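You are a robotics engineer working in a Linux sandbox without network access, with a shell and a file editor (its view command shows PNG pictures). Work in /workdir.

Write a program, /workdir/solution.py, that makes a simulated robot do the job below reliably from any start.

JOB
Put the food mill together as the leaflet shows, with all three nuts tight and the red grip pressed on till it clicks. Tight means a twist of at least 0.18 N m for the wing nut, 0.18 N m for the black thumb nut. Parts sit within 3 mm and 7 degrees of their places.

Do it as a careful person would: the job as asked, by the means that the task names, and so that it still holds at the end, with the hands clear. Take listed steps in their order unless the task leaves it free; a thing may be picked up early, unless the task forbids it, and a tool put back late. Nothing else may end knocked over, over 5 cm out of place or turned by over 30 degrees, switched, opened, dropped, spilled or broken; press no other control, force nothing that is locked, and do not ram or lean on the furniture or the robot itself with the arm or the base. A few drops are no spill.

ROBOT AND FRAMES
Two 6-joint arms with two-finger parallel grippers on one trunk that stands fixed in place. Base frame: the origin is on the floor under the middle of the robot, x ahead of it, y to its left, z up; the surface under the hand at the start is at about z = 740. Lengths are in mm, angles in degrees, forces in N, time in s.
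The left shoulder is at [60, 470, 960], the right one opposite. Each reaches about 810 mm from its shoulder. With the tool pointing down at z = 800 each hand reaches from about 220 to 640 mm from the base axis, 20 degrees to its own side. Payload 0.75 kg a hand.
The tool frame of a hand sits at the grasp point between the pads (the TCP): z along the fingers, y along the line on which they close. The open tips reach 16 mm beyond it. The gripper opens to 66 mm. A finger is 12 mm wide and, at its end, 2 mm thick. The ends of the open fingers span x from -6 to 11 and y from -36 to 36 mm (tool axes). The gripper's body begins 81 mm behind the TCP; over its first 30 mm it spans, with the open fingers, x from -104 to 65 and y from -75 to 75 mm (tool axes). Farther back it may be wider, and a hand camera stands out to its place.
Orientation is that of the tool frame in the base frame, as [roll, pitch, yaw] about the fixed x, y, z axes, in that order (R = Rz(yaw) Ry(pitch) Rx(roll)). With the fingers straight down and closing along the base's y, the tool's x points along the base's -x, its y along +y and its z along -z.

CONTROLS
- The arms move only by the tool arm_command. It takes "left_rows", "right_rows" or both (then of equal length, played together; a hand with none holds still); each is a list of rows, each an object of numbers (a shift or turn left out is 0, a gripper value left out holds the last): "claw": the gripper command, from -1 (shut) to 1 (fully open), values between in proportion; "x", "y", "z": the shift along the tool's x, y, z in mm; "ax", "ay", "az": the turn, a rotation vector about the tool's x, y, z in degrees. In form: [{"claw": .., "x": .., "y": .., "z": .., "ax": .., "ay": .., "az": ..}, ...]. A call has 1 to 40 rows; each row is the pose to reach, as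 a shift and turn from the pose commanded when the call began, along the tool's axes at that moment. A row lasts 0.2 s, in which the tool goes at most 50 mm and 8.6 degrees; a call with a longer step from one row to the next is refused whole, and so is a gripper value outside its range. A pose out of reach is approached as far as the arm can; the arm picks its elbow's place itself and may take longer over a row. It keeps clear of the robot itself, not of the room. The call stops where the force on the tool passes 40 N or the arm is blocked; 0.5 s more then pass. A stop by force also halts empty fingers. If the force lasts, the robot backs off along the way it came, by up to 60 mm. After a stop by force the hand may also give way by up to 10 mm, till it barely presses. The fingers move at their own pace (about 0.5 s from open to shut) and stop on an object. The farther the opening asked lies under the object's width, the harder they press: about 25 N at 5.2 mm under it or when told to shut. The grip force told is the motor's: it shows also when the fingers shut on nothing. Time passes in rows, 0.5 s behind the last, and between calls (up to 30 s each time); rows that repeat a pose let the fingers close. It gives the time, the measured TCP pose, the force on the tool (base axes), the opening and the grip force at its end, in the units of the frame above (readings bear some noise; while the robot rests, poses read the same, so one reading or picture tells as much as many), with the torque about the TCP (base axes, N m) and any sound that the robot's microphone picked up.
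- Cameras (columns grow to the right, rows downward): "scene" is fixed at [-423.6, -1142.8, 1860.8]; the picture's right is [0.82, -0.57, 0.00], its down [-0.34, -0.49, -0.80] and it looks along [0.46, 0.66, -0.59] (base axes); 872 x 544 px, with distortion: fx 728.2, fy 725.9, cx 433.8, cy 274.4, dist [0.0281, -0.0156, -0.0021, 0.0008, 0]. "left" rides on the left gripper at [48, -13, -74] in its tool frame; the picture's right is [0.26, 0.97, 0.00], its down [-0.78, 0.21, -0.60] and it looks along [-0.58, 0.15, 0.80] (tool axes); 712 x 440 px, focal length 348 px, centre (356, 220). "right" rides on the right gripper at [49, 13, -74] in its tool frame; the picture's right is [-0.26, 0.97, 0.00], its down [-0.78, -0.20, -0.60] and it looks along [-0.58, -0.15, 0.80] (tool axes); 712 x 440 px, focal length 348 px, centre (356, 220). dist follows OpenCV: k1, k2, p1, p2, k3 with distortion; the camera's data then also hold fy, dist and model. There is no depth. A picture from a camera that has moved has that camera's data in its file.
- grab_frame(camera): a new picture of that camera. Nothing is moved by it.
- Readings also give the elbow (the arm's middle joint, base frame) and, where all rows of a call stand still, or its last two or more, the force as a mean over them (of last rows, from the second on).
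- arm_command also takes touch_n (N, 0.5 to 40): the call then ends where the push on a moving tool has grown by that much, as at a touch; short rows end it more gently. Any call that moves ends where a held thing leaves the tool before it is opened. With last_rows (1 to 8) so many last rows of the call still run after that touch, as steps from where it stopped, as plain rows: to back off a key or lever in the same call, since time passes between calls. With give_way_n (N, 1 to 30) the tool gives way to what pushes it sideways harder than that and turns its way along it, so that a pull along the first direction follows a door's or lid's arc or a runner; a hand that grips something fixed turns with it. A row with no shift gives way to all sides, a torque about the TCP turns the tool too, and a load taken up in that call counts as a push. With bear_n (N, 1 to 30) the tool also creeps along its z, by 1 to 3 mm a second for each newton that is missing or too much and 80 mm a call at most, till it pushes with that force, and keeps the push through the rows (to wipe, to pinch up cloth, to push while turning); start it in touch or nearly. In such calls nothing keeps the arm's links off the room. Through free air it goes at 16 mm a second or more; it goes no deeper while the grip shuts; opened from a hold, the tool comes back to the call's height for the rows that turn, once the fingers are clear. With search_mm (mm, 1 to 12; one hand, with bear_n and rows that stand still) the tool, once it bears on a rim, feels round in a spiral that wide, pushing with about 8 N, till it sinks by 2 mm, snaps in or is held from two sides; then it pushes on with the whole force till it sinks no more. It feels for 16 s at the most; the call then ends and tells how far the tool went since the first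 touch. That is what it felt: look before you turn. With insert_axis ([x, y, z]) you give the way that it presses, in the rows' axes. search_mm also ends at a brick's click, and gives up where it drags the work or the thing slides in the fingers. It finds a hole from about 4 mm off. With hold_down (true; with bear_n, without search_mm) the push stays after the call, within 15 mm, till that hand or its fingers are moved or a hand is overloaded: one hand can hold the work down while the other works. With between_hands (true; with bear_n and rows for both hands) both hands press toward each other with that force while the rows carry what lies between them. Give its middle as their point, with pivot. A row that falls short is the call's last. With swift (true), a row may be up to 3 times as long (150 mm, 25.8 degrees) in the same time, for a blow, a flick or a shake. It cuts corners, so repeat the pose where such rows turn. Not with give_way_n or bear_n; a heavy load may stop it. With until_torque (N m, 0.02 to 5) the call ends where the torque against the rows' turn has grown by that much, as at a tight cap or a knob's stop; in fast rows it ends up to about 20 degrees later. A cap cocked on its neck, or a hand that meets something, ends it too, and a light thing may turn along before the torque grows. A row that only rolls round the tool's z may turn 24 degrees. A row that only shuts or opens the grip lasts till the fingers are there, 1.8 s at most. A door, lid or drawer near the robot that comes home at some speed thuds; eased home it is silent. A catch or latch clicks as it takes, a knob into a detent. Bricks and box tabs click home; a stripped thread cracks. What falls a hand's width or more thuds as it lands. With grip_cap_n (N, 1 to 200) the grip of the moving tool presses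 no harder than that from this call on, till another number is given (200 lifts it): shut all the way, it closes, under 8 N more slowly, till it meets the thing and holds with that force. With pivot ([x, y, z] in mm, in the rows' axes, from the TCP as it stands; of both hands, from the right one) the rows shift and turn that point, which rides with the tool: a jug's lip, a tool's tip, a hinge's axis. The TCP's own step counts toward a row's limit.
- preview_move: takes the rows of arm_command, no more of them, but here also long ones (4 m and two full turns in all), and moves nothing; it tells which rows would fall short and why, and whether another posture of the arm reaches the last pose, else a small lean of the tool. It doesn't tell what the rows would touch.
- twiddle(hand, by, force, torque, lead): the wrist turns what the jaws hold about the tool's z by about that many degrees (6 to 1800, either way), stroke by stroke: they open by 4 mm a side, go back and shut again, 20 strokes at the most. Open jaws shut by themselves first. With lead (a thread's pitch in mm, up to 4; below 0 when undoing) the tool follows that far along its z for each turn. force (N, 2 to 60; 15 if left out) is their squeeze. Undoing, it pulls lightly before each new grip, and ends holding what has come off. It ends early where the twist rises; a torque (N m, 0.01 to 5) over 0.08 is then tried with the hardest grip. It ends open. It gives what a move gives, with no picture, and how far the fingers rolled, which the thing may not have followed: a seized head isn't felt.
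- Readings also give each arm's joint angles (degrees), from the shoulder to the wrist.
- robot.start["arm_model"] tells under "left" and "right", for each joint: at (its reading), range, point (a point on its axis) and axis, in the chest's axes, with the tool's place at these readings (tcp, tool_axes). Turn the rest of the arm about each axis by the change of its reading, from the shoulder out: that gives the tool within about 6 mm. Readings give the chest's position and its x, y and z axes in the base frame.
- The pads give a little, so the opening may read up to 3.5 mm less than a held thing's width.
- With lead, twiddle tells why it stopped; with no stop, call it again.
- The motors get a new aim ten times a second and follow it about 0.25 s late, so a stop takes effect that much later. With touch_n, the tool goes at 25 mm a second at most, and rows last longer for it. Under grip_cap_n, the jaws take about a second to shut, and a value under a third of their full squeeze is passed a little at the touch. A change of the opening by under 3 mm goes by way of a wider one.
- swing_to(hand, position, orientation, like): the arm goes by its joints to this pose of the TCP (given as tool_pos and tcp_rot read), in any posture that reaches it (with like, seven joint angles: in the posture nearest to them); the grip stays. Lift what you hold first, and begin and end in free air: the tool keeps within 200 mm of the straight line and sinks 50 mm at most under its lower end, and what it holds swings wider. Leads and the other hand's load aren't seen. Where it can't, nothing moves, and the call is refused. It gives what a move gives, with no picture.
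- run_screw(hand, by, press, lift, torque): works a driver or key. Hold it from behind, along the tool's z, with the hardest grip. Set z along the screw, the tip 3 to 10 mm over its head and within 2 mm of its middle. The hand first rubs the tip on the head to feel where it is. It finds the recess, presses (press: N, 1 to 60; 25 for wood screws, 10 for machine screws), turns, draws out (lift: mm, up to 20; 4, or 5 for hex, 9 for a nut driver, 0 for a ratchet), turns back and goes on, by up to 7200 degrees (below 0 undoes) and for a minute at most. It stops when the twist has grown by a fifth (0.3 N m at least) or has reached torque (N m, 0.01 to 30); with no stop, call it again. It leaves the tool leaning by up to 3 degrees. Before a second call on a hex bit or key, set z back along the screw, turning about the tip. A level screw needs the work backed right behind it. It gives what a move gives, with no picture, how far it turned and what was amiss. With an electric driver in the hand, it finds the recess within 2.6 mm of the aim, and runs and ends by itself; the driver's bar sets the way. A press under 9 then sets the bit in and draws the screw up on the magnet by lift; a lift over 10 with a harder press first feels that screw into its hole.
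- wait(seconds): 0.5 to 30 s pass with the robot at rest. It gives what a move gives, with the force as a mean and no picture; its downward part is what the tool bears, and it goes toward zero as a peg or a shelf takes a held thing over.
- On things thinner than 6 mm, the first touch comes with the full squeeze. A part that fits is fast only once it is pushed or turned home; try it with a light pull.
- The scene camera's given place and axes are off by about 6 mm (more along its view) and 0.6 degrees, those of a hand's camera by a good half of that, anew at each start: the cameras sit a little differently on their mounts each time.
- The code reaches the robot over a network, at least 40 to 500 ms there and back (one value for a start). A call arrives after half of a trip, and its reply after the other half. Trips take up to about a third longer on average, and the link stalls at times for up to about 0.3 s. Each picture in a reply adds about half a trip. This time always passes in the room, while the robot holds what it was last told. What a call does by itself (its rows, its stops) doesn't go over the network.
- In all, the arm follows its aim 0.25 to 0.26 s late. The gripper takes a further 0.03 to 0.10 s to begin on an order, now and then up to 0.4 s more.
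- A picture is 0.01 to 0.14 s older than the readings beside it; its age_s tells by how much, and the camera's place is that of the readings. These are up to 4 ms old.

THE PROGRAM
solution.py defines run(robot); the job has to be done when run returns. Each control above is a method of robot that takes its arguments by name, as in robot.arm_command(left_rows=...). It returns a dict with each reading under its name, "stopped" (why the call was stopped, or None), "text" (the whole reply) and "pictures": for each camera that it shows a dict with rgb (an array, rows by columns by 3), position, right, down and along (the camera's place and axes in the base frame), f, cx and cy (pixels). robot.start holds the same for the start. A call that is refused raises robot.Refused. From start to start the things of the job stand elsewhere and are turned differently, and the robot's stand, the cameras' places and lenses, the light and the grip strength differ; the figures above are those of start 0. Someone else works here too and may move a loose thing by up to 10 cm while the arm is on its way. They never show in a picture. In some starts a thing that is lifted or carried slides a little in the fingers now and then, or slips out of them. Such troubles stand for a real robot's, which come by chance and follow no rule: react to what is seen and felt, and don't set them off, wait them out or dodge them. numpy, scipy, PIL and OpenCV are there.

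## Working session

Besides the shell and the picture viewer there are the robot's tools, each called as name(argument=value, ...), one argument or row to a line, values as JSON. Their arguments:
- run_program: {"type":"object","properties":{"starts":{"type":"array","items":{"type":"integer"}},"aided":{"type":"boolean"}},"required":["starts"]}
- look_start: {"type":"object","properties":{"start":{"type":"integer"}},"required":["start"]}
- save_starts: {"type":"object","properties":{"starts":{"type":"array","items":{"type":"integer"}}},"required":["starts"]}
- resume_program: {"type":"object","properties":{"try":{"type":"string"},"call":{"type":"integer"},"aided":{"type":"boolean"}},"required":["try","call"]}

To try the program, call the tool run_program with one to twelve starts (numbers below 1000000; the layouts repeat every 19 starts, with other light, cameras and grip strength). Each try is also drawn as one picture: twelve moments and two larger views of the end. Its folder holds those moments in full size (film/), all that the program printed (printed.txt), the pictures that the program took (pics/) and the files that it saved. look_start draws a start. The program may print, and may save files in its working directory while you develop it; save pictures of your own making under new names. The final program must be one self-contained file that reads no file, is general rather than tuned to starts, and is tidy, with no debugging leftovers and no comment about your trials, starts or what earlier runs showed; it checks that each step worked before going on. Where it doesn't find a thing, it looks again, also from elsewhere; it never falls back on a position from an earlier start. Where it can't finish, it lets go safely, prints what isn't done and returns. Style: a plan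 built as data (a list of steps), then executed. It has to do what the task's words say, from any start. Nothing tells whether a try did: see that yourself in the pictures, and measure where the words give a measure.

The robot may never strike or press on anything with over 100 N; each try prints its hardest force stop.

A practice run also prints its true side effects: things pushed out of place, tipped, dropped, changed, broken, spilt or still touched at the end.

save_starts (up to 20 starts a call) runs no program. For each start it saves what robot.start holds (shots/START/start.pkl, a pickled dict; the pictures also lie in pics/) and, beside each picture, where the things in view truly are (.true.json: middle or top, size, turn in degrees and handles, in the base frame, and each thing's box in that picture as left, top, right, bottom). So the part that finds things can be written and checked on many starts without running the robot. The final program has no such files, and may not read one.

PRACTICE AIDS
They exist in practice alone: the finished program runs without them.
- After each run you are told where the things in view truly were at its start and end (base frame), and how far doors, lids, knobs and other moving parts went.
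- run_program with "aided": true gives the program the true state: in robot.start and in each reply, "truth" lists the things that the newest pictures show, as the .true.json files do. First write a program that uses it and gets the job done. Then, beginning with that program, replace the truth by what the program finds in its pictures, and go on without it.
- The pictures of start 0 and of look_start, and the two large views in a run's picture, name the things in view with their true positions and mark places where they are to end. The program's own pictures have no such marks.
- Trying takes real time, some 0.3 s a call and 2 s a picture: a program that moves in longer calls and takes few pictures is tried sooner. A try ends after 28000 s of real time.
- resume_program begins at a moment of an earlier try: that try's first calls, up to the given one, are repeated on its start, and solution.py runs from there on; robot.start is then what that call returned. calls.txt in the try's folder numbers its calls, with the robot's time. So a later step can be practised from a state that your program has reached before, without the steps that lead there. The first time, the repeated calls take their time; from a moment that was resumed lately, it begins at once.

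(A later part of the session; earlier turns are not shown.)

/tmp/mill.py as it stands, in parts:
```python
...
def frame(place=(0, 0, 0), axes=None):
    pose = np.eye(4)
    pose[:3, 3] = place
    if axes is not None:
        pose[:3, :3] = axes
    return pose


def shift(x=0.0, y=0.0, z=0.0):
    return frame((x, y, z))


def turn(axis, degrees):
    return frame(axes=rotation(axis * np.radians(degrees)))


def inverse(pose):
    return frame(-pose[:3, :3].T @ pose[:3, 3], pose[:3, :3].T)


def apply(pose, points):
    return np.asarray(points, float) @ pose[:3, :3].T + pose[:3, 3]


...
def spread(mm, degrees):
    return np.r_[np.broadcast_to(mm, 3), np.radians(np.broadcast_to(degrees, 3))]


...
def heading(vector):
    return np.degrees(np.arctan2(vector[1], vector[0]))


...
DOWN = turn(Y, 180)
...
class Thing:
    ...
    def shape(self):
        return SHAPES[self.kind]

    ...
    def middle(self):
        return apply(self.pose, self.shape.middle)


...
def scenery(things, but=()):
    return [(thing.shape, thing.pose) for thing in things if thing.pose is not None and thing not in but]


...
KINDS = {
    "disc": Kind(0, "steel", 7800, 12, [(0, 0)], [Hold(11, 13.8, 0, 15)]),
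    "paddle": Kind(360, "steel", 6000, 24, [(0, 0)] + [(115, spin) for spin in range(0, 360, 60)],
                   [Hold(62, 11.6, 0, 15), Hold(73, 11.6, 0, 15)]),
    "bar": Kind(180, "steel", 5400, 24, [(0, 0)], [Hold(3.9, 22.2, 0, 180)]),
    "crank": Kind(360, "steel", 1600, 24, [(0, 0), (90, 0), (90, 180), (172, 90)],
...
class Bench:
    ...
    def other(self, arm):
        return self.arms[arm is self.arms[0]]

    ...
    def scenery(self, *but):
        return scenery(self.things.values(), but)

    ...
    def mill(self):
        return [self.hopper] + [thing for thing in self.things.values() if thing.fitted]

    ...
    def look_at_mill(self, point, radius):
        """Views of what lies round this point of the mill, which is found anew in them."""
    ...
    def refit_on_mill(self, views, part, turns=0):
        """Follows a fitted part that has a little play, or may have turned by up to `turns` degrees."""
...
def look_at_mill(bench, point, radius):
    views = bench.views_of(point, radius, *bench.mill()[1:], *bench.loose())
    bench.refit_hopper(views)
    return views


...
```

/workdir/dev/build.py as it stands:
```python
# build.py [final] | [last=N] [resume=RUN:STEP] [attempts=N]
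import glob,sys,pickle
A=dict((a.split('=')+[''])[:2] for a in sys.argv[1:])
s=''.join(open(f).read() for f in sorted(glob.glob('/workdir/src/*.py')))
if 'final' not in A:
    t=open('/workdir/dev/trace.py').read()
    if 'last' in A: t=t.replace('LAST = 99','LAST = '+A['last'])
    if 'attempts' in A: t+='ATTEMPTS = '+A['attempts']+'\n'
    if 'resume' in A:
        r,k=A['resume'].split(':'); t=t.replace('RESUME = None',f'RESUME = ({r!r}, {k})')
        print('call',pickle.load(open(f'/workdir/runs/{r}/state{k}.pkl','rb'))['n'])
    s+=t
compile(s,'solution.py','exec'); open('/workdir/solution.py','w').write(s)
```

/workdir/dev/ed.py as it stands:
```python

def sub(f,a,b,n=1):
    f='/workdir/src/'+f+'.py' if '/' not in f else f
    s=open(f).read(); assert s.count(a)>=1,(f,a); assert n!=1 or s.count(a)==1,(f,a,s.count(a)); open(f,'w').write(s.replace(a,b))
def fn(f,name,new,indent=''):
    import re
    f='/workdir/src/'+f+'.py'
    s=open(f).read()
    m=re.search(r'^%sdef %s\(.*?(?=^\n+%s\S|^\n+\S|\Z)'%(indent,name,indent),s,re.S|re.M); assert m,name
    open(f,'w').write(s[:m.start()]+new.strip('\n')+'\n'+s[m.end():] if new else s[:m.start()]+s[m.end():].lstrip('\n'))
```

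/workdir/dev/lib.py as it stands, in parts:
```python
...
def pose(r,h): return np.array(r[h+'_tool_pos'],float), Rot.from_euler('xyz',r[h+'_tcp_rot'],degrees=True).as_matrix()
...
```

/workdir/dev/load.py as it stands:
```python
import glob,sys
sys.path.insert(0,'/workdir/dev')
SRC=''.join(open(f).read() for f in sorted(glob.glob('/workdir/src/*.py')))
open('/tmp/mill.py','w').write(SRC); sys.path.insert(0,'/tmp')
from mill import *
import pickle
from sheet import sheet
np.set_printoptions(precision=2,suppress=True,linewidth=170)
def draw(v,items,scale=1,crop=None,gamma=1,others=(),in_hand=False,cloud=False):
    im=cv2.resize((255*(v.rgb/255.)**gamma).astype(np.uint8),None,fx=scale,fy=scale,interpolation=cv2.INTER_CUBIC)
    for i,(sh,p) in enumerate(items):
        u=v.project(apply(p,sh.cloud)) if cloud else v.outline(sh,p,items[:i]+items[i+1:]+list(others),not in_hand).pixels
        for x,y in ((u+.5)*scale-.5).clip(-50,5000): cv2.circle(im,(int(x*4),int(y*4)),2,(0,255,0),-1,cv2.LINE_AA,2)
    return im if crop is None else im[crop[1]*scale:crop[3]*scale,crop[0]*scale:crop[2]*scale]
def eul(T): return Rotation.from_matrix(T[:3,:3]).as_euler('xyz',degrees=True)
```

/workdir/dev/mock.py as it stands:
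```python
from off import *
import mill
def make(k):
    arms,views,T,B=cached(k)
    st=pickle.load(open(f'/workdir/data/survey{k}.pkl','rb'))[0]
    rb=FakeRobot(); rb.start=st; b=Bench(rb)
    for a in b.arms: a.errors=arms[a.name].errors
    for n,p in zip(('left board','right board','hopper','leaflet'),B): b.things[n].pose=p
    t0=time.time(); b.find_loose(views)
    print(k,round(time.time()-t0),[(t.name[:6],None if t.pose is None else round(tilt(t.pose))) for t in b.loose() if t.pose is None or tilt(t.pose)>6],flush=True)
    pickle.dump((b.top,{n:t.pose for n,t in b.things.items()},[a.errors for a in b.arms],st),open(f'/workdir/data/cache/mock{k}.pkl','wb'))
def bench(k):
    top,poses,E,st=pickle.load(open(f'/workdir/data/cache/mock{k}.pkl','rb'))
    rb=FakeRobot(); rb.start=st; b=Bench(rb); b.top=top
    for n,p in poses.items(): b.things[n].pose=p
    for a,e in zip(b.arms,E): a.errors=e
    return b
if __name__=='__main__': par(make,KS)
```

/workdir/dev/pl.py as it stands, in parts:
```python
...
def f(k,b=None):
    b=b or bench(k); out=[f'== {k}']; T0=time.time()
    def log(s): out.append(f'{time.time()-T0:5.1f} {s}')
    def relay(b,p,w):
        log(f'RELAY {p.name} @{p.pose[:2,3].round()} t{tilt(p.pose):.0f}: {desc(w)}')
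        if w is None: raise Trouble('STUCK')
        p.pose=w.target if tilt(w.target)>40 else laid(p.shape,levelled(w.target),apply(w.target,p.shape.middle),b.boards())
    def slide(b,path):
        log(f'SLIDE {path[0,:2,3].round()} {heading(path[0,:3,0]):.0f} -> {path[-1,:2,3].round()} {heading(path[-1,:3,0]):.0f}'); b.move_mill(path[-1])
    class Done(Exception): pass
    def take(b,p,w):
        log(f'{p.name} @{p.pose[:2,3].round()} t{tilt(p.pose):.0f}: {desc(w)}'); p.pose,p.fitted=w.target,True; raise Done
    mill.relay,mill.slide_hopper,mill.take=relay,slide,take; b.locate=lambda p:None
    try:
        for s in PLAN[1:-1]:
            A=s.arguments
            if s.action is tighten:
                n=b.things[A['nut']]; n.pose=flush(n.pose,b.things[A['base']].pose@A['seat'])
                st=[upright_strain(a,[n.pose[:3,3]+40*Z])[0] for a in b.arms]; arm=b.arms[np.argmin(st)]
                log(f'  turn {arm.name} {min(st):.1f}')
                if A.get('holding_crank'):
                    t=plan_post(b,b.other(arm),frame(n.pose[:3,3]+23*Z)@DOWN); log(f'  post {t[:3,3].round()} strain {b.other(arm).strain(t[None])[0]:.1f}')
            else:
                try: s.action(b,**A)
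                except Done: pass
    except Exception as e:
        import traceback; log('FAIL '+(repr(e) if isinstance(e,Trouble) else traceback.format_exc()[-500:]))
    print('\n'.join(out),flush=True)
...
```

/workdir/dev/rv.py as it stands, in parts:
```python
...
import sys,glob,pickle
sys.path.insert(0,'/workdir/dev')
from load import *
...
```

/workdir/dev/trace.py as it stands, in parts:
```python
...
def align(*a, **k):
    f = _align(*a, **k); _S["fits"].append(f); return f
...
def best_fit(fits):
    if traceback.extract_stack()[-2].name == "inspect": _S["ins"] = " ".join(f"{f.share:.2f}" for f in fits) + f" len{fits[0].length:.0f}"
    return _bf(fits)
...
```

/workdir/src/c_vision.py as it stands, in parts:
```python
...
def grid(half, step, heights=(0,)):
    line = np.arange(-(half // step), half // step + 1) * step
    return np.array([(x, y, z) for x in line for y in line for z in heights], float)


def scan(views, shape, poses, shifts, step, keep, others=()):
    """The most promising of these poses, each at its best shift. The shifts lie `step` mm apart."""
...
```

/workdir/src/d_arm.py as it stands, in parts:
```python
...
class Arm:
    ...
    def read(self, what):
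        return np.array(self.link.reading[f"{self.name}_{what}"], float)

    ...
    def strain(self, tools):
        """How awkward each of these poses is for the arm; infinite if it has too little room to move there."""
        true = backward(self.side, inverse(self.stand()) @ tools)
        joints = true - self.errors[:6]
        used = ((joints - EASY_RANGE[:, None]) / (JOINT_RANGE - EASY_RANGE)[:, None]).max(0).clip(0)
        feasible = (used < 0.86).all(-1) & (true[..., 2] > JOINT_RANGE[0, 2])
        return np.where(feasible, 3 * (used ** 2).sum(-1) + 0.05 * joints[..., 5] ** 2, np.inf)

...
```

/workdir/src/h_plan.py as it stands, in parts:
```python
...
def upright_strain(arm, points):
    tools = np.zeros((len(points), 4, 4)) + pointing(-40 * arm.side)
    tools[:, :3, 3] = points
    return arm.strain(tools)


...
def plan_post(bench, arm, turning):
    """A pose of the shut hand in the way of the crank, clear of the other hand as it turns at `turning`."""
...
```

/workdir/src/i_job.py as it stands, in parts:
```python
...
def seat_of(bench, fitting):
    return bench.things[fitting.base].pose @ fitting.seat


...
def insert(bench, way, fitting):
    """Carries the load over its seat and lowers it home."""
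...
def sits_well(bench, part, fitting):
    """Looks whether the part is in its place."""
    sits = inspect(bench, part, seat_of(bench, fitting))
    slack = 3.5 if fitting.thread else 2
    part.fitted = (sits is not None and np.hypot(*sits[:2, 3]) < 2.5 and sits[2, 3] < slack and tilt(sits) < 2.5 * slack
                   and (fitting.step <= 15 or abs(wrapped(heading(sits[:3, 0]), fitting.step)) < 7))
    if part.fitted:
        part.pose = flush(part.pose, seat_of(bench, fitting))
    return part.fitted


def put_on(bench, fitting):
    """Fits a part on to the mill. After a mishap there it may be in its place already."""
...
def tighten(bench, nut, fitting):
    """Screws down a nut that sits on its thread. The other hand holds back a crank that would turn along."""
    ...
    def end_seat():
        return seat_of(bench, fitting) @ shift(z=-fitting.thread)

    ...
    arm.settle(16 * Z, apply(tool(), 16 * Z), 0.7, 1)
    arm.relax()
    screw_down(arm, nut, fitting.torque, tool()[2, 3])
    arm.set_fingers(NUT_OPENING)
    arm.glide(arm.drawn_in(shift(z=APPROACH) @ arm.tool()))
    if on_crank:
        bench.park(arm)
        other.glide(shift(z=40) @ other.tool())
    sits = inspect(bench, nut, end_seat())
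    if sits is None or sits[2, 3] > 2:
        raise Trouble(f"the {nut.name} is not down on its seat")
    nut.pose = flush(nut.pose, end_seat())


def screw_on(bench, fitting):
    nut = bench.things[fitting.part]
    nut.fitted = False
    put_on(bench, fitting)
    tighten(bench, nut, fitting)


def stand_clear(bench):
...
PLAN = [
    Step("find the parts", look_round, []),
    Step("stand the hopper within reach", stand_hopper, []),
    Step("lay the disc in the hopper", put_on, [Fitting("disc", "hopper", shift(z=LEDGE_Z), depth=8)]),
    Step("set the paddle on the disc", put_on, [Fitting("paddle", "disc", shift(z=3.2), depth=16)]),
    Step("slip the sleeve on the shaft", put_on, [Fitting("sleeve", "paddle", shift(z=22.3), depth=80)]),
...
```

```bash
cd /workdir; python - <<'EOF'
import sys; sys.path.insert(0,'/workdir/dev')
from ed import *
fn('i_job','inspect','''
def inspect(bench, part, fitting):
    """Looks how the part sits, in the frame of its seat; None if it is not there."""
    views = bench.look_at_mill(apply(seat_of(bench, fitting), part.shape.middle[2] * Z), max(part.shape.radius, 70))
    for turning in [thing for thing in bench.mill() if thing.kind in ("paddle", "crank")][-1:]:
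        bench.refit_on_mill(views, turning, turns=180 if fitting.base == "crank" else 20)
    seat, others, doubt = seat_of(bench, fitting), bench.scenery(part), spread((1.5, 1.5, 3), (3, 3, 5))
    start = seat if part.pose is None else seat @ turn(Z, heading((inverse(seat) @ part.pose)[:3, 0]))
    poses = [start @ turn(Z, yaw) for yaw in range(0, max(KINDS[part.kind].period, 1), 3)]
    found = scan(views, part.shape, poses, grid(3, 1.5, np.arange(-7.5, 15, 1.5)), 1.5, 3, others)
    fits = [align(views, part.shape, pose, doubt, 1.5, others) for pose in [start] + found]
    fit = fits[0] if fits[0].share > best_fit(fits).share - 0.03 else best_fit(fits)
    if fit.share < 0.3:
        part.pose, part.last_seen, part.fitted = None, seat[:3, 3], False
        return None
    part.pose = fit.pose
    return inverse(seat) @ fit.pose
''')
sub('i_job','sits = inspect(bench, part, seat_of(bench, fitting))','sits = inspect(bench, part, fitting)')
sub('i_job','''    sits = inspect(bench, nut, end_seat())
    if sits is None or sits[2, 3] > 2:''','''    sits = inspect(bench, nut, fitting)
    if sits is None or sits[2, 3] > 2 - fitting.thread:''')
fn('i_job','screw_on','''
def screw_on(bench, fitting):
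    nut = bench.things[fitting.part]
    if not nut.fitted or inspect(bench, nut, fitting) is None:
        put_on(bench, fitting)
    tighten(bench, nut, fitting)
''')
s=open('/workdir/dev/pl.py').read()
a=s.index('            A=s.arguments'); b=s.index('    except Exception')
s=s[:a]+'''            try: s.action(b,*s.fittings)
            except Done: pass
            if s.action is screw_on:
                F=s.fittings[0]; n=b.things[F.part]; n.pose=n.pose@shift(z=-F.thread)
                st=[upright_strain(a,[n.pose[:3,3]+40*Z])[0] for a in b.arms]; arm=b.arms[np.argmin(st)]
                log(f'  turn {arm.name} {min(st):.1f}')
                if F.base=='crank':
                    t=plan_post(b,b.other(arm),frame(n.pose[:3,3]+23*Z)@DOWN); log(f'  post {t[:3,3].round()} strain {b.other(arm).strain(t[None])[0]:.1f}')
'''+s[b:]
open('/workdir/dev/pl.py','w').write(s)
EOF
export OMP_NUM_THREADS=1 OPENBLAS_NUM_THREADS=1; python dev/pl.py > /tmp/pl.txt; grep -E "==|SLIDE|FAIL|RELAY|wing" /tmp/pl.txt | cut -c1-130
```

```text
== 2
  1.7 SLIDE [438.  35.] 178 -> [358.  55.] 178
  5.7 first wing nut @[ 367. -149.] t1: r c3.6 h4 tilt43->42 o30/30 to[361. 161.] t0
  9.8 RELAY second wing nut @[430. -95.] t125: r c14.4 h10 tilt15->19 o47/47 to[ 457. -175.] t121
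 10.0 second wing nut @[ 457. -175.] t121: r c5.2 h10 tilt30->91 o47/47 to[354. -51.] t0
== 1
  2.8 SLIDE [443.  16.] 4 -> [403.  36.] 4
 10.1 first wing nut @[ 491. -254.] t1: r c0.5 h4 tilt1->0 o30/30 to[410. -69.] t0
 10.5 second wing nut @[ 493. -158.] t48: r c3.6 h4 tilt6->42 o30/30 to[396. 142.] t0
== 3
  0.7 SLIDE [437. 101.] -0 -> [417.  61.] -0
  3.7 first wing nut @[ 331. -314.] t2: r c0.7 h4 tilt7->7 o30/30 to[416. -45.] t0
  3.9 second wing nut @[304.  68.] t1: l c2.7 h4 tilt29->28 o30/30 to[417. 167.] t0
== 4
  0.9 RELAY crank @[516. -25.] t11: r c3.3 h7 tilt24->35 o36/36 to[ 642. -321.] t0
  1.3 SLIDE [560. 125.] -179 -> [410.  55.] -179
  3.6 first wing nut @[ 397. -321.] t3: r c4.4 h10 tilt47->49 o47/47 to[408. 161.] t0
  3.8 second wing nut @[ 602. -130.] t1: r c1.4 h4 tilt22->21 o30/30 to[412. -51.] t0
== 5
  0.9 RELAY crank @[288.   8.] t1: l c3.1 h12 tilt14->14 o36/36 to[508. 271.] t0
  1.5 SLIDE [433.  45.] -0 -> [393.  35.] 10
  4.0 first wing nut @[ 464. -147.] t1: r c1.0 h4 tilt1->0 o30/30 to[411. -70.] t0
  4.2 second wing nut @[ 659. -197.] t2: r c5.1 h10 tilt43->42 o47/47 to[376. 139.] t0
== 7
  0.9 RELAY crank @[401. -72.] t1: r c1.0 h7 tilt1->0 o36/36 to[ 521. -167.] t0
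  1.5 SLIDE [472. 107.] 1 -> [402.  47.] 1
  4.6 first wing nut @[ 601. -245.] t0: r c0.6 h4 tilt7->7 o30/30 to[404. -59.] t0
  4.9 second wing nut @[ 636. -201.] t1: r c5.1 h7 tilt42->42 o30/30 to[400. 153.] t0
== 6
  0.6 SLIDE [444.   8.] -175 -> [384.  28.] -175
  4.3 first wing nut @[ 339. -426.] t0: r c2.6 h4 tilt35->35 o30/30 to[375. 134.] t0
 13.4 second wing nut @[ 297. -154.] t126: r c7.5 h10 tilt14->112 o47/47 to[393. -78.] t0
== 8
  0.9 SLIDE [440.  -3.] -0 -> [380.  27.] -0
  4.4 first wing nut @[ 509. -147.] t1: r c0.6 h4 tilt6->7 o30/30 to[380. -79.] t0
  4.6 second wing nut @[ 298. -106.] t1: r c3.9 h10 tilt36->35 o47/47 to[381. 133.] t0
== 9
  0.8 SLIDE [479.  90.] 2 -> [409.  50.] 2
  3.9 first wing nut @[ 620. -134.] t3: r c2.1 h10 tilt31->28 o47/47 to[413. -56.] t0
  4.1 second wing nut @[559. -88.] t1: r c4.1 h4 tilt42->42 o30/30 to[404. 155.] t0
== 10
  5.7 RELAY sleeve @[344.  -7.] t1: r c0.8 h31 tilt8->7 o38/38 to[ 425. -225.] t0
  6.4 SLIDE [475.   5.] -2 -> [405.  35.] -2
  9.0 first wing nut @[ 413. -413.] t1: r c0.5 h4 tilt1->0 o30/30 to[402. -71.] t0
  9.2 second wing nut @[ 479. -151.] t2: r c3.6 h4 tilt43->42 o30/30 to[408. 141.] t0
== 11
  0.8 SLIDE [515. 132.] -90 -> [385. 102.] -40
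  3.8 first wing nut @[ 407. -100.] t1: r c0.7 h4 tilt7->7 o30/30 to[317.  21.] t0
  8.7 RELAY second wing nut @[296. -33.] t0: r c5.9 h10 tilt28->28 o47/47 to[275. -50.] t0
  9.1 second wing nut @[275. -50.] t0: l c1.5 h10 tilt14->14 o47/47 to[454. 183.] t0
== 12
  1.2 SLIDE [401. 156.] -2 -> [371. 216.] -2
  1.8 RELAY crank @[441.  -1.] t27: l c3.2 h12 tilt21->7 o36/36 to[446. 392.] t0
  2.7 SLIDE [371. 216.] -2 -> [361.  96.] -2
  7.0 first wing nut @[ 589. -191.] t1: r c1.4 h10 tilt15->14 o47/47 to[357. -10.] t0
  7.2 second wing nut @[486. -65.] t1: r c6.8 h7 tilt50->49 o30/30 to[365. 202.] t0
== 13
  0.9 SLIDE [425.  14.] -5 -> [385.  34.] 15
  4.7 first wing nut @[ 657. -311.] t1: r c1.7 h10 tilt22->21 o47/47 to[412. -68.] t0
  5.1 second wing nut @[ 397. -274.] t0: r c2.5 h4 tilt35->35 o30/30 to[358. 136.] t0
== 17
  1.0 SLIDE [445.  51.] 0 -> [365.  61.] 0
  8.8 RELAY first wing nut @[511. -85.] t125: r c14.6 h10 tilt15->19 o47/47 to[ 482. -200.] t121
  8.9 first wing nut @[ 482. -200.] t121: r c5.6 h10 tilt30->91 o47/47 to[365. -45.] t0
  9.3 second wing nut @[ 564. -121.] t1: r c3.5 h4 tilt43->42 o30/30 to[365. 167.] t0
== 14
  0.9 SLIDE [408.  93.] 0 -> [368.  83.] 0
  9.8 first wing nut @[555. -67.] t47: r c8.1 h7 tilt37->84 o30/30 to[369. -23.] t0
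 10.2 second wing nut @[ 372. -218.] t2: r c5.7 h7 tilt47->49 o30/30 to[368. 189.] t0
== 18
  1.8 RELAY crank @[331.  20.] t1: r c1.1 h7 tilt7->7 o36/36 to[ 504. -183.] t0
  3.6 RELAY grip @[322.  97.] t1: l c0.8 h27 tilt1->0 o43/43 to[425. 325.] t0
  4.2 SLIDE [565.  49.] 179 -> [355.  49.] 179
  6.8 first wing nut @[ 349. -159.] t0: r c3.3 h4 tilt35->35 o30/30 to[357. 155.] t0
  7.1 second wing nut @[ 389. -273.] t1: r c0.6 h4 tilt1->0 o30/30 to[353. -57.] t0
```

```bash
cd /workdir; python dev/build.py attempts=3
```

```text
(no output)
```

run_program(
  starts=[38,41,46,47,48,51],
  aided=true,
)

```text
start 38: the program ran to its end; ended at 518 s after 266 calls; force stops 0; side effects: mill nut l is still touched; picture: runs/028_start38/film.png
truly, at the start (base frame, mm): food mill hopper middle [420.0, 100.0, 806.0], turned -93.0 degrees; sieve disc middle [290.0, 323.0, 758.0], turned 27.0 degrees; mill paddle middle [465.0, 413.0, 800.0], turned 11.0 degrees; spacer sleeve middle [352.0, 427.0, 770.0], turned 28.0 degrees; bridge bar middle [334.0, -300.0, 751.0], turned -55.0 degrees; mill crank middle [332.0, -114.0, 761.0], turned 148.0 degrees; wing nut middle [564.0, -270.0, 749.0], turned 145.0 degrees; wing nut middle [265.0, -67.0, 757.0], turned 90.0 degrees; black thumb nut middle [452.0, -165.0, 757.0], turned 29.0 degrees; red crank grip middle [537.0, -69.0, 768.0], turned 115.0 degrees; blue drying board middle [398.0, -163.0, 744.0], turned -89.0 degrees; blue drying board middle [406.0, 370.0, 753.0], turned -90.0 degrees
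truly, at the end (base frame, mm): food mill hopper middle [421.0, 102.0, 806.0], turned -93.0 degrees; sieve disc middle [383.0, 103.0, 794.0], turned 8.0 degrees; mill paddle middle [383.0, 103.0, 838.0], turned -31.0 degrees; spacer sleeve middle [384.0, 102.0, 830.0], turned -2.0 degrees; bridge bar middle [382.0, 103.0, 856.0], turned 88.0 degrees; wing nut middle [377.0, 0.0, 915.0], turned -92.0 degrees; black thumb nut middle [452.0, -165.0, 757.0], turned 29.0 degrees; red crank grip middle [537.0, -69.0, 768.0], turned 115.0 degrees; blue drying board middle [398.0, -162.0, 744.0], turned -89.0 degrees; mill leaflet middle [732.0, 44.0, 873.0], turned -91.0 degrees; blue drying board middle [406.0, 370.0, 753.0], turned -90.0 degrees
lay the bar over shaft and studs: the bar does not sit in its place
, way, fitting)
    ~~~~~~^^^^^^^^^^^^^^^^^^^^^
  File "solution.py", line 1843, in insert
    if not bench.track_mill(views):
           ~~~~~~~~~~~~~~~~^^^^^^^
  File "solution.py", line 2195, in w
    try: r = fn(*a, **k)
             ~~^^^^^^^^^
  File "solution.py", line 1351, in track_mill
    starts += [pose] + [pose @ spin @ shift(x=2.7) @ inverse(spin) for spin in spins(60)] * self.things["bar"].fitted
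                       ~~~~~~~~~~~~~~~~~~~~~~~~~~~~~~~~~~~~~~~~~~~~~~~~~~~~~~~~~~~~~~~~~~~^~~~~~~~~~~~~~~~~~~~~~~~~~~
TypeError: can't multiply sequence by non-int of type 'numpy.bool'

start 41: the program ran to its end; ended at 609 s after 342 calls; force stops 0; side effects: mill nut l is still touched; picture: runs/028_start41/film.png
truly, at the start (base frame, mm): food mill hopper middle [476.0, 100.0, 806.0], turned -90.0 degrees; sieve disc middle [365.0, 312.0, 758.0], turned 7.0 degrees; mill paddle middle [518.0, 458.0, 800.0], turned -94.0 degrees; spacer sleeve middle [648.0, 204.0, 761.0], turned -96.0 degrees; bridge bar middle [482.0, -302.0, 751.0], turned 79.0 degrees; mill crank middle [575.0, -73.0, 761.0], turned 26.0 degrees; wing nut middle [333.0, -315.0, 748.0], turned 160.0 degrees; wing nut middle [305.0, 67.0, 748.0], turned 1.0 degrees; black thumb nut middle [350.0, -128.0, 757.0], turned -81.0 degrees; red crank grip middle [290.0, 136.0, 759.0], turned -180.0 degrees; blue drying board middle [440.0, -155.0, 744.0], turned -92.0 degrees
truly, at the end (base frame, mm): food mill hopper middle [435.0, 59.0, 806.0], turned -89.0 degrees; sieve disc middle [396.0, 58.0, 794.0], turned -2.0 degrees; mill paddle middle [396.0, 58.0, 838.0], turned -132.0 degrees; spacer sleeve middle [395.0, 57.0, 830.0], turned -131.0 degrees; bridge bar middle [397.0, 59.0, 856.0], turned -89.0 degrees; mill crank middle [574.0, -73.0, 761.0], turned 26.0 degrees; wing nut middle [395.0, -44.0, 916.0], turned 162.0 degrees; wing nut middle [300.0, 222.0, 748.0], turned -90.0 degrees; black thumb nut middle [350.0, -128.0, 757.0], turned -81.0 degrees; red crank grip middle [324.0, 422.0, 768.0], turned -1.0 degrees; blue drying board middle [440.0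, -155.0, 744.0], turned -92.0 degrees; blue drying board middle [451.0, 374.0, 753.0], turned -85.0 degrees; mill leaflet middle [801.0, 92.0, 873.0], turned -91.0 degrees
stand the hopper within reach: the grip has moved
stand the hopper within reach: the left hand has no free way
while getting clear: the left hand has no free way
, way, fitting)
    ~~~~~~^^^^^^^^^^^^^^^^^^^^^
  File "solution.py", line 1843, in insert
    if not bench.track_mill(views):
           ~~~~~~~~~~~~~~~~^^^^^^^
  File "solution.py", line 2195, in w
    try: r = fn(*a, **k)
             ~~^^^^^^^^^
  File "solution.py", line 1351, in track_mill
    starts += [pose] + [pose @ spin @ shift(x=2.7) @ inverse(spin) for spin in spins(60)] * self.things["bar"].fitted
                       ~~~~~~~~~~~~~~~~~~~~~~~~~~~~~~~~~~~~~~~~~~~~~~~~~~~~~~~~~~~~~~~~~~~^~~~~~~~~~~~~~~~~~~~~~~~~~~
TypeError: can't multiply sequence by non-int of type 'numpy.bool'

start 46: the program ran to its end; ended at 393 s after 226 calls; force stops 0; side effects: mill nut r is still touched; picture: runs/028_start46/film.png
truly, at the start (base frame, mm): food mill hopper middle [476.0, 0.0, 806.0], turned -90.0 degrees; sieve disc middle [448.0, 216.0, 758.0], turned -79.0 degrees; mill paddle middle [355.0, 384.0, 792.0], turned -149.0 degrees; spacer sleeve middle [486.0, 338.0, 770.0], turned -85.0 degrees; bridge bar middle [406.0, -408.0, 749.0], turned 15.0 degrees; mill crank middle [291.0, -189.0, 759.0], turned -64.0 degrees; wing nut middle [507.0, -143.0, 748.0], turned -169.0 degrees; black thumb nut middle [650.0, -215.0, 748.0], turned 160.0 degrees; red crank grip middle [601.0, -333.0, 768.0], turned 167.0 degrees; blue drying board middle [467.0, 265.0, 753.0], turned -82.0 degrees; blue drying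 board middle [456.0, -270.0, 744.0], turned -90.0 degrees
truly, at the end (base frame, mm): food mill hopper middle [427.0, 22.0, 806.0], turned -91.0 degrees; sieve disc middle [387.0, 24.0, 794.0], turned -112.0 degrees; mill paddle middle [387.0, 24.0, 838.0], turned 135.0 degrees; spacer sleeve middle [387.0, 24.0, 830.0], turned -133.0 degrees; bridge bar middle [388.0, 23.0, 856.0], turned -91.0 degrees; mill crank middle [291.0, -189.0, 759.0], turned -64.0 degrees; wing nut middle [386.0, -80.0, 915.0], turned -151.0 degrees; black thumb nut middle [650.0, -215.0, 748.0], turned 160.0 degrees; red crank grip middle [601.0, -333.0, 768.0], turned 167.0 degrees; blue drying board middle [456.0, -270.0, 744.0], turned -90.0 degrees; blue drying board middle [467.0, 265.0, 753.0], turned -82.0 degrees; mill leaflet middle [797.0, -47.0, 873.0], turned -93.0 degrees
, way, fitting)
    ~~~~~~^^^^^^^^^^^^^^^^^^^^^
  File "solution.py", line 1843, in insert
    if not bench.track_mill(views):
           ~~~~~~~~~~~~~~~~^^^^^^^
  File "solution.py", line 2195, in w
    try: r = fn(*a, **k)
             ~~^^^^^^^^^
  File "solution.py", line 1351, in track_mill
    starts += [pose] + [pose @ spin @ shift(x=2.7) @ inverse(spin) for spin in spins(60)] * self.things["bar"].fitted
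                       ~~~~~~~~~~~~~~~~~~~~~~~~~~~~~~~~~~~~~~~~~~~~~~~~~~~~~~~~~~~~~~~~~~~^~~~~~~~~~~~~~~~~~~~~~~~~~~
TypeError: can't multiply sequence by non-int of type 'numpy.bool'

start 47: the program ran to its end; ended at 431 s after 240 calls; force stops 0; side effects: mill nut l is still touched; picture: runs/028_start47/film.png
truly, at the start (base frame, mm): food mill hopper middle [516.0, 95.0, 806.0], turned -87.0 degrees; sieve disc middle [412.0, 327.0, 758.0], turned 32.0 degrees; mill paddle middle [609.0, 418.0, 800.0], turned 113.0 degrees; spacer sleeve middle [470.0, 433.0, 770.0], turned -174.0 degrees; bridge bar middle [579.0, -299.0, 751.0], turned -119.0 degrees; mill crank middle [694.0, -147.0, 758.0], turned 12.0 degrees; wing nut middle [619.0, -129.0, 757.0], turned 123.0 degrees; wing nut middle [558.0, -84.0, 757.0], turned -97.0 degrees; black thumb nut middle [322.0, -147.0, 748.0], turned 49.0 degrees; red crank grip middle [475.0, -352.0, 759.0], turned -131.0 degrees
truly, at the end (base frame, mm): food mill hopper middle [446.0, 68.0, 806.0], turned -82.0 degrees; sieve disc middle [407.0, 64.0, 794.0], turned -7.0 degrees; mill paddle middle [408.0, 64.0, 838.0], turned 70.0 degrees; spacer sleeve middle [408.0, 64.0, 830.0], turned 136.0 degrees; bridge bar middle [408.0, 64.0, 856.0], turned -82.0 degrees; mill crank middle [694.0, -147.0, 758.0], turned 12.0 degrees; wing nut middle [421.0, -41.0, 913.0], turned 113.0 degrees; wing nut middle [558.0, -84.0, 757.0], turned -97.0 degrees; black thumb nut middle [322.0, -147.0, 748.0], turned 49.0 degrees; red crank grip middle [475.0, -352.0, 759.0], turned -131.0 degrees; blue drying board middle [514.0, -158.0, 744.0], turned -92.0 degrees; mill leaflet middle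 [824.0, 107.0, 873.0], turned -89.0 degrees; blue drying board middle [531.0, 360.0, 753.0], turned -84.0 degrees
lay the bar over shaft and studs: the bar does not sit in its place
, way, fitting)
    ~~~~~~^^^^^^^^^^^^^^^^^^^^^
  File "solution.py", line 1843, in insert
    if not bench.track_mill(views):
           ~~~~~~~~~~~~~~~~^^^^^^^
  File "solution.py", line 2195, in w
    try: r = fn(*a, **k)
             ~~^^^^^^^^^
  File "solution.py", line 1351, in track_mill
    starts += [pose] + [pose @ spin @ shift(x=2.7) @ inverse(spin) for spin in spins(60)] * self.things["bar"].fitted
                       ~~~~~~~~~~~~~~~~~~~~~~~~~~~~~~~~~~~~~~~~~~~~~~~~~~~~~~~~~~~~~~~~~~~^~~~~~~~~~~~~~~~~~~~~~~~~~~
TypeError: can't multiply sequence by non-int of type 'numpy.bool'

start 48: the program ran to its end; ended at 836 s after 400 calls; force stops 0; side effects: mill nut l is still touched; picture: runs/028_start48/film.png
truly, at the start (base frame, mm): food mill hopper middle [511.0, 14.0, 806.0], turned -91.0 degrees; sieve disc middle [380.0, 336.0, 758.0], turned 93.0 degrees; mill paddle middle [501.0, 247.0, 800.0], turned 176.0 degrees; spacer sleeve middle [341.0, 2.0, 761.0], turned -142.0 degrees; bridge bar middle [457.0, -338.0, 753.0], turned -173.0 degrees; mill crank middle [338.0, -170.0, 757.0], turned 108.0 degrees; wing nut middle [415.0, -403.0, 748.0], turned -21.0 degrees; wing nut middle [478.0, -141.0, 748.0], turned 83.0 degrees; black thumb nut middle [497.0, -436.0, 748.0], turned 64.0 degrees; red crank grip middle [535.0, -153.0, 759.0], turned 108.0 degrees; blue drying board middle [503.0, 268.0, 753.0], turned -94.0 degrees; blue drying board middle [506.0, -270.0, 744.0], turned -90.0 degrees
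truly, at the end (base frame, mm): food mill hopper middle [451.0, 38.0, 806.0], turned -91.0 degrees; sieve disc middle [412.0, 38.0, 794.0], turned 62.0 degrees; mill paddle middle [412.0, 38.0, 838.0], turned 112.0 degrees; spacer sleeve middle [412.0, 39.0, 830.0], turned -96.0 degrees; bridge bar middle [413.0, 39.0, 856.0], turned 89.0 degrees; mill crank middle [338.0, -170.0, 757.0], turned 108.0 degrees; wing nut middle [410.0, -66.0, 912.0], turned 51.0 degrees; wing nut middle [478.0, -141.0, 748.0], turned 83.0 degrees; black thumb nut middle [497.0, -436.0, 748.0], turned 64.0 degrees; red crank grip middle [535.0, -153.0, 759.0], turned 108.0 degrees; blue drying board middle [506.0, -270.0, 744.0], turned -90.0 degrees; blue drying board middle [503.0, 268.0, 753.0], turned -94.0 degrees; mill leaflet middle [843.0, 55.0, 873.0], turned -84.0 degrees
set the paddle on the disc: something slipped out of the left hand
lay the bar over shaft and studs: the bar does not sit in its place
, way, fitting)
    ~~~~~~^^^^^^^^^^^^^^^^^^^^^
  File "solution.py", line 1843, in insert
    if not bench.track_mill(views):
           ~~~~~~~~~~~~~~~~^^^^^^^
  File "solution.py", line 2195, in w
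    try: r = fn(*a, **k)
             ~~^^^^^^^^^
  File "solution.py", line 1351, in track_mill
    starts += [pose] + [pose @ spin @ shift(x=2.7) @ inverse(spin) for spin in spins(60)] * self.things["bar"].fitted
                       ~~~~~~~~~~~~~~~~~~~~~~~~~~~~~~~~~~~~~~~~~~~~~~~~~~~~~~~~~~~~~~~~~~~^~~~~~~~~~~~~~~~~~~~~~~~~~~
TypeError: can't multiply sequence by non-int of type 'numpy.bool'

start 51: the program ran to its end; ended at 527 s after 241 calls; force stops 0; side effects: mill nut r is still touched; picture: runs/028_start51/film.png
truly, at the start (base frame, mm): food mill hopper middle [460.0, 7.0, 806.0], turned -95.0 degrees; sieve disc middle [281.0, 225.0, 758.0], turned -69.0 degrees; mill paddle middle [376.0, 414.0, 792.0], turned -151.0 degrees; spacer sleeve middle [548.0, 336.0, 770.0], turned 113.0 degrees; bridge bar middle [536.0, -440.0, 744.0], turned 24.0 degrees; mill crank middle [279.0, 2.0, 752.0], turned 103.0 degrees; wing nut middle [393.0, -277.0, 757.0], turned -59.0 degrees; wing nut middle [651.0, -314.0, 748.0], turned -83.0 degrees; black thumb nut middle [647.0, -256.0, 748.0], turned -58.0 degrees; red crank grip middle [270.0, -131.0, 759.0], turned 17.0 degrees; blue drying board middle [456.0, -270.0, 744.0], turned -90.0 degrees; blue drying board middle [443.0, 269.0, 753.0], turned -92.0 degrees
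truly, at the end (base frame, mm): food mill hopper middle [427.0, 48.0, 806.0], turned -76.0 degrees; sieve disc middle [388.0, 40.0, 794.0], turned -101.0 degrees; mill paddle middle [387.0, 40.0, 838.0], turned 151.0 degrees; spacer sleeve middle [388.0, 39.0, 830.0], turned 69.0 degrees; bridge bar middle [388.0, 39.0, 856.0], turned -76.0 degrees; mill crank middle [279.0, 2.0, 752.0], turned 103.0 degrees; wing nut middle [393.0, -277.0, 757.0], turned -59.0 degrees; wing nut middle [414.0, -59.0, 916.0], turned -31.0 degrees; black thumb nut middle [647.0, -256.0, 748.0], turned -58.0 degrees; red crank grip middle [270.0, -131.0, 759.0], turned 17.0 degrees; blue drying board middle [456.0, -270.0, 744.0], turned -90.0 degrees; blue drying board middle [443.0, 269.0, 753.0], turned -92.0 degrees; mill leaflet middle [821.0, -49.0, 873.0], turned -81.0 degrees
, way, fitting)
    ~~~~~~^^^^^^^^^^^^^^^^^^^^^
  File "solution.py", line 1843, in insert
    if not bench.track_mill(views):
           ~~~~~~~~~~~~~~~~^^^^^^^
  File "solution.py", line 2195, in w
    try: r = fn(*a, **k)
             ~~^^^^^^^^^
  File "solution.py", line 1351, in track_mill
    starts += [pose] + [pose @ spin @ shift(x=2.7) @ inverse(spin) for spin in spins(60)] * self.things["bar"].fitted
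                       ~~~~~~~~~~~~~~~~~~~~~~~~~~~~~~~~~~~~~~~~~~~~~~~~~~~~~~~~~~~~~~~~~~~^~~~~~~~~~~~~~~~~~~~~~~~~~~
TypeError: can't multiply sequence by non-int of type 'numpy.bool'
```

```bash
cd /workdir; for k in 38 47 48; do echo "#### $k"; grep -E "====|TROUBLE|STOP|inspect bar|slide|heard|force|mill True|mill False" runs/028_start$k/trace.txt | cut -c1-190; done
```

```text
#### 38
[   0    0s] ==== 0 find the parts (cpu 1)
[  59  115s]  mill True [-0.1  0.   0.1 -0.   0.  -0. ] 0.76 0.72 0.72 0.72 0.72 len9557
[  59  115s] ==== 1 stand the hopper within reach (cpu 26)
[  59  115s] ==== 2 lay the disc in the hopper (cpu 29)
[  86  182s]  mill True [ 0.7 -0.7 -0.2  0.1  0.   0.4] 0.64 0.51 0.50 0.51 0.51 len4218
[  86  182s] ==== 3 set the paddle on the disc (cpu 32)
[ 116  238s]  mill True [-0.7  0.2 -0.4  0.1  0.1 -0. ] 0.68 0.56 0.56 0.56 0.55 len4037
[ 116  238s] ==== 4 slip the sleeve on the shaft (cpu 37)
[ 150  300s]  mill True [-0.4  0.8 -0.3  0.3  0.2  0.4] 0.73 0.60 0.60 0.62 0.60 len4053
[ 150  300s] ==== 5 lay the bar over shaft and studs (cpu 41)
[ 162  330s] force right [-13.2, -5.9, 21.7]
[ 163  331s] force right [-13.1, -5.8, 22.6]
[ 164  332s] force right [-16.2, -7.5, 27.3]
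[ 165  334s] force right [-16.5, -5.9, 29.8]
[ 166  334s] force right [-17.9, -6.9, 30.1]
[ 167  336s] force right [-18.4, -7.3, 31.0]
[ 211  417s]  mill True [-0.7  4.   0.9  0.5  0.2  1.3] 0.60 0.26 0.56 0.59 0.56 len3233
[ 211  417s]  inspect bar [  2.9   0.2   4.9   0.2  -4.6 179.6] 0.57 0.77 0.30 0.20 len1992 | true-off [5.5 3.6 5.3] tilt 0 z [852.0, 860.0]
[ 211  417s] TROUBLE Trouble('the bar does not sit in its place')  <put_on:1992 <carry_out:2122
[ 215  425s]  mill True [ 0.2 -0.1  0.7 -0.2 -0.2 -0.2] 0.75 0.70 0.65 0.71 0.70 len3284
[ 215  425s]  inspect bar [  1.8  -0.8   2.4  -0.3  -2.1 179.8] 0.58 0.84 0.24 0.26 len1849 | true-off [6.3 2.9 3.5] tilt 0 z [852.0, 860.0]
[ 251  484s]  mill True [-0.5  0.  -0.5 -0.   0.4  0. ] 0.80 0.77 0.76 0.77 0.73 len3307
[ 251  484s]  inspect bar [   0.1   -0.3    1.7    0.5    0.9 -179.8] 0.87 0.87 0.24 0.22 len1749 | true-off [7.  2.5 2.5] tilt 0 z [852.0, 860.0]
[ 251  484s] ==== 6 choose a stud for each wing nut (cpu 52)
[ 251  484s] ==== 7 screw on the first wing nut (cpu 54)
#### 47
[   0    0s] ==== 0 find the parts (cpu 1)
[  59   95s]  mill True [-0.2 -0.   0.3  0.   0.1 -0. ] 0.73 0.74 0.74 0.74 0.74 len8518
[  59   95s] ==== 1 stand the hopper within reach (cpu 27)
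[  59   95s] slide [478.4  89.3] 2 [408.4  49.3] 2
[  72  141s]  mill True [-3.8  6.9  0.7 -0.1  0.1  4.7] 0.76 0.19 0.63 0.74 0.74 len4798
[  72  141s] slide [417.9  67.7] 9 [407.9  47.7] -1
[  88  176s]  mill True [-2.9 10.6  0.7 -0.1  0.1  6.7] 0.78 0.11 0.64 0.74 0.68 len4780
[  88  176s] ==== 2 lay the disc in the hopper (cpu 33)
[ 115  220s]  mill True [-0.1  0.4 -0.   0.2 -0.1 -0.2] 0.71 0.60 0.60 0.58 0.60 len4256
[ 115  220s] ==== 3 set the paddle on the disc (cpu 36)
[ 151  279s]  mill True [-0.7  0.3 -0.1  0.2  0.1 -0.3] 0.68 0.53 0.51 0.51 0.57 len4393
[ 151  279s] ==== 4 slip the sleeve on the shaft (cpu 45)
[ 185  330s]  mill True [-0.4  0.5 -0.2  0.2  0.  -0.4] 0.72 0.60 0.60 0.61 0.60 len4427
[ 185  330s] ==== 5 lay the bar over shaft and studs (cpu 50)
[ 201  362s] force right [15.2, 18.7, -0.7]
[ 220  392s]  mill True [-0.6  1.6 -0.3 -0.1 -0.  -0.4] 0.65 0.66 0.66 0.67 0.66 len3431
[ 220  392s]  inspect bar [ 1.8 -0.3  2.2 -0.3 -0.2  0.1] 0.80 0.80 0.30 0.21 len2118 | true-off [ 0.7 -1.4  2.7] tilt 0 z [852.0, 860.0]
[ 220  392s] TROUBLE Trouble('the bar does not sit in its place')  <put_on:1992 <carry_out:2122
[ 224  399s]  mill True [ 0.8 -0.   0.2  0.1 -0.  -0. ] 0.75 0.74 0.75 0.75 0.73 len3461
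[ 224  399s]  inspect bar [ 1.1 -0.3  0.7 -1.1 -0.   0.2] 0.84 0.84 0.23 0.27 len2065 | true-off [ 1.5 -2.2  1.4] tilt 0 z [852.0, 860.0]
[ 224  399s] ==== 6 choose a stud for each wing nut (cpu 57)
[ 224  399s] ==== 7 screw on the first wing nut (cpu 59)
#### 48
[   0    0s] ==== 0 find the parts (cpu 1)
[   5    7s] force left [12.7, -19.9, 7.2]
[  59  113s]  mill True [-0.   0.   0.2  0.   0.  -0. ] 0.80 0.77 0.77 0.77 0.77 len7182
[  59  113s] ==== 1 stand the hopper within reach (cpu 24)
[  89  193s] slide [474.6   5.3] -1 [404.6  35.3] -1
[ 105  230s]  mill True [-3.6 -4.1  0.2 -0.  -0.  -1.9] 0.77 0.25 0.66 0.74 0.76 len4722
[ 105  230s] slide [418.9  19.4] -5 [408.9  39.4] -5
[ 121  268s]  mill True [-2.8 -1.9 -0.  -0.1 -0.   2.5] 0.82 0.69 0.67 0.79 0.79 len4739
[ 121  268s] slide [419.   28.9] -4 [409.   38.9] -4
[ 137  307s]  mill True [ 0.9 -0.9  0.2 -0.   0.   1.9] 0.81 0.69 0.65 0.77 0.78 len4729
[ 137  307s] slide [419.3  30.4] -3 [409.3  40.4] -3
[ 153  345s]  mill True [-2.4 -1.5  0.2 -0.  -0.   2. ] 0.82 0.69 0.70 0.78 0.77 len4741
[ 153  345s] slide [419.4  30.8] -3 [409.4  40.8] -3
[ 169  383s]  mill True [-1.3 -2.2  0.5  0.4  0.2  2.5] 0.51 0.35 0.43 0.50 0.53 len4727
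[ 169  383s] slide [420.6  31.1] -2 [410.6  41.1] 8
[ 185  423s]  mill True [ -0.2 -10.9   0.2   0.   -0.   -6. ] 0.77 0.12 0.62 0.74 0.73 len4823
[ 185  423s] slide [415.5  27.2] 0 [405.5  37.2] 0
[ 201  463s]  mill True [-1.1 -1.5 -0.2 -0.   0.1 -2. ] 0.75 0.64 0.66 0.75 0.71 len4714
[ 201  463s] ==== 2 lay the disc in the hopper (cpu 56)
[ 227  511s]  mill True [ 0.4 -0.2 -0.3  0.2 -0.3 -0.4] 0.67 0.54 0.54 0.54 0.53 len4351
[ 227  511s] ==== 3 set the paddle on the disc (cpu 60)
[ 239  537s] STOP stopped in row 7 (left hand): the held thing left the tool; the commanded pose is now the measured one
[ 239  537s] TROUBLE Slipped('something slipped out of the left hand')  <command:768 <play:777 <follow:803 <travel:1246 <go:1260 <insert:1841
[ 280  607s]  mill True [ 0.2 -0.4 -0.3 -0.2  0.1  0. ] 0.79 0.72 0.71 0.71 0.71 len3832
[ 280  607s] ==== 4 slip the sleeve on the shaft (cpu 71)
[ 326  692s]  mill True [-0.6  0.6 -0.2 -0.1 -0.   0.1] 0.69 0.60 0.62 0.62 0.62 len3898
[ 326  692s] ==== 5 lay the bar over shaft and studs (cpu 76)
[ 341  727s] force right [16.0, 17.8, 0.0]
[ 379  793s]  mill True [-0.9  2.6 -1.1  0.5  0.3 -0.1] 0.64 0.57 0.61 0.65 0.61 len3174
[ 379  793s]  inspect bar [   1.8    0.4    3.6    1.     0.7 -179.8] 0.75 0.75 0.38 0.17 len1944 | true-off [ 0.8 -7.5  3.3] tilt 0 z [852.0, 860.0]
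[ 379  793s] TROUBLE Trouble('the bar does not sit in its place')  <put_on:1992 <carry_out:2122
[ 383  801s]  mill True [ 0.4 -0.6  0.4 -0.1 -0.1 -0.4] 0.73 0.72 0.69 0.71 0.69 len3055
[ 383  801s]  inspect bar [   0.4   -0.6    0.9    0.4    0.  -179.8] 0.76 0.79 0.27 0.21 len1852 | true-off [ 2.  -9.2  1. ] tilt 0 z [852.0, 860.0]
[ 383  801s] ==== 6 choose a stud for each wing nut (cpu 84)
[ 383  801s] ==== 7 screw on the first wing nut (cpu 85)
```

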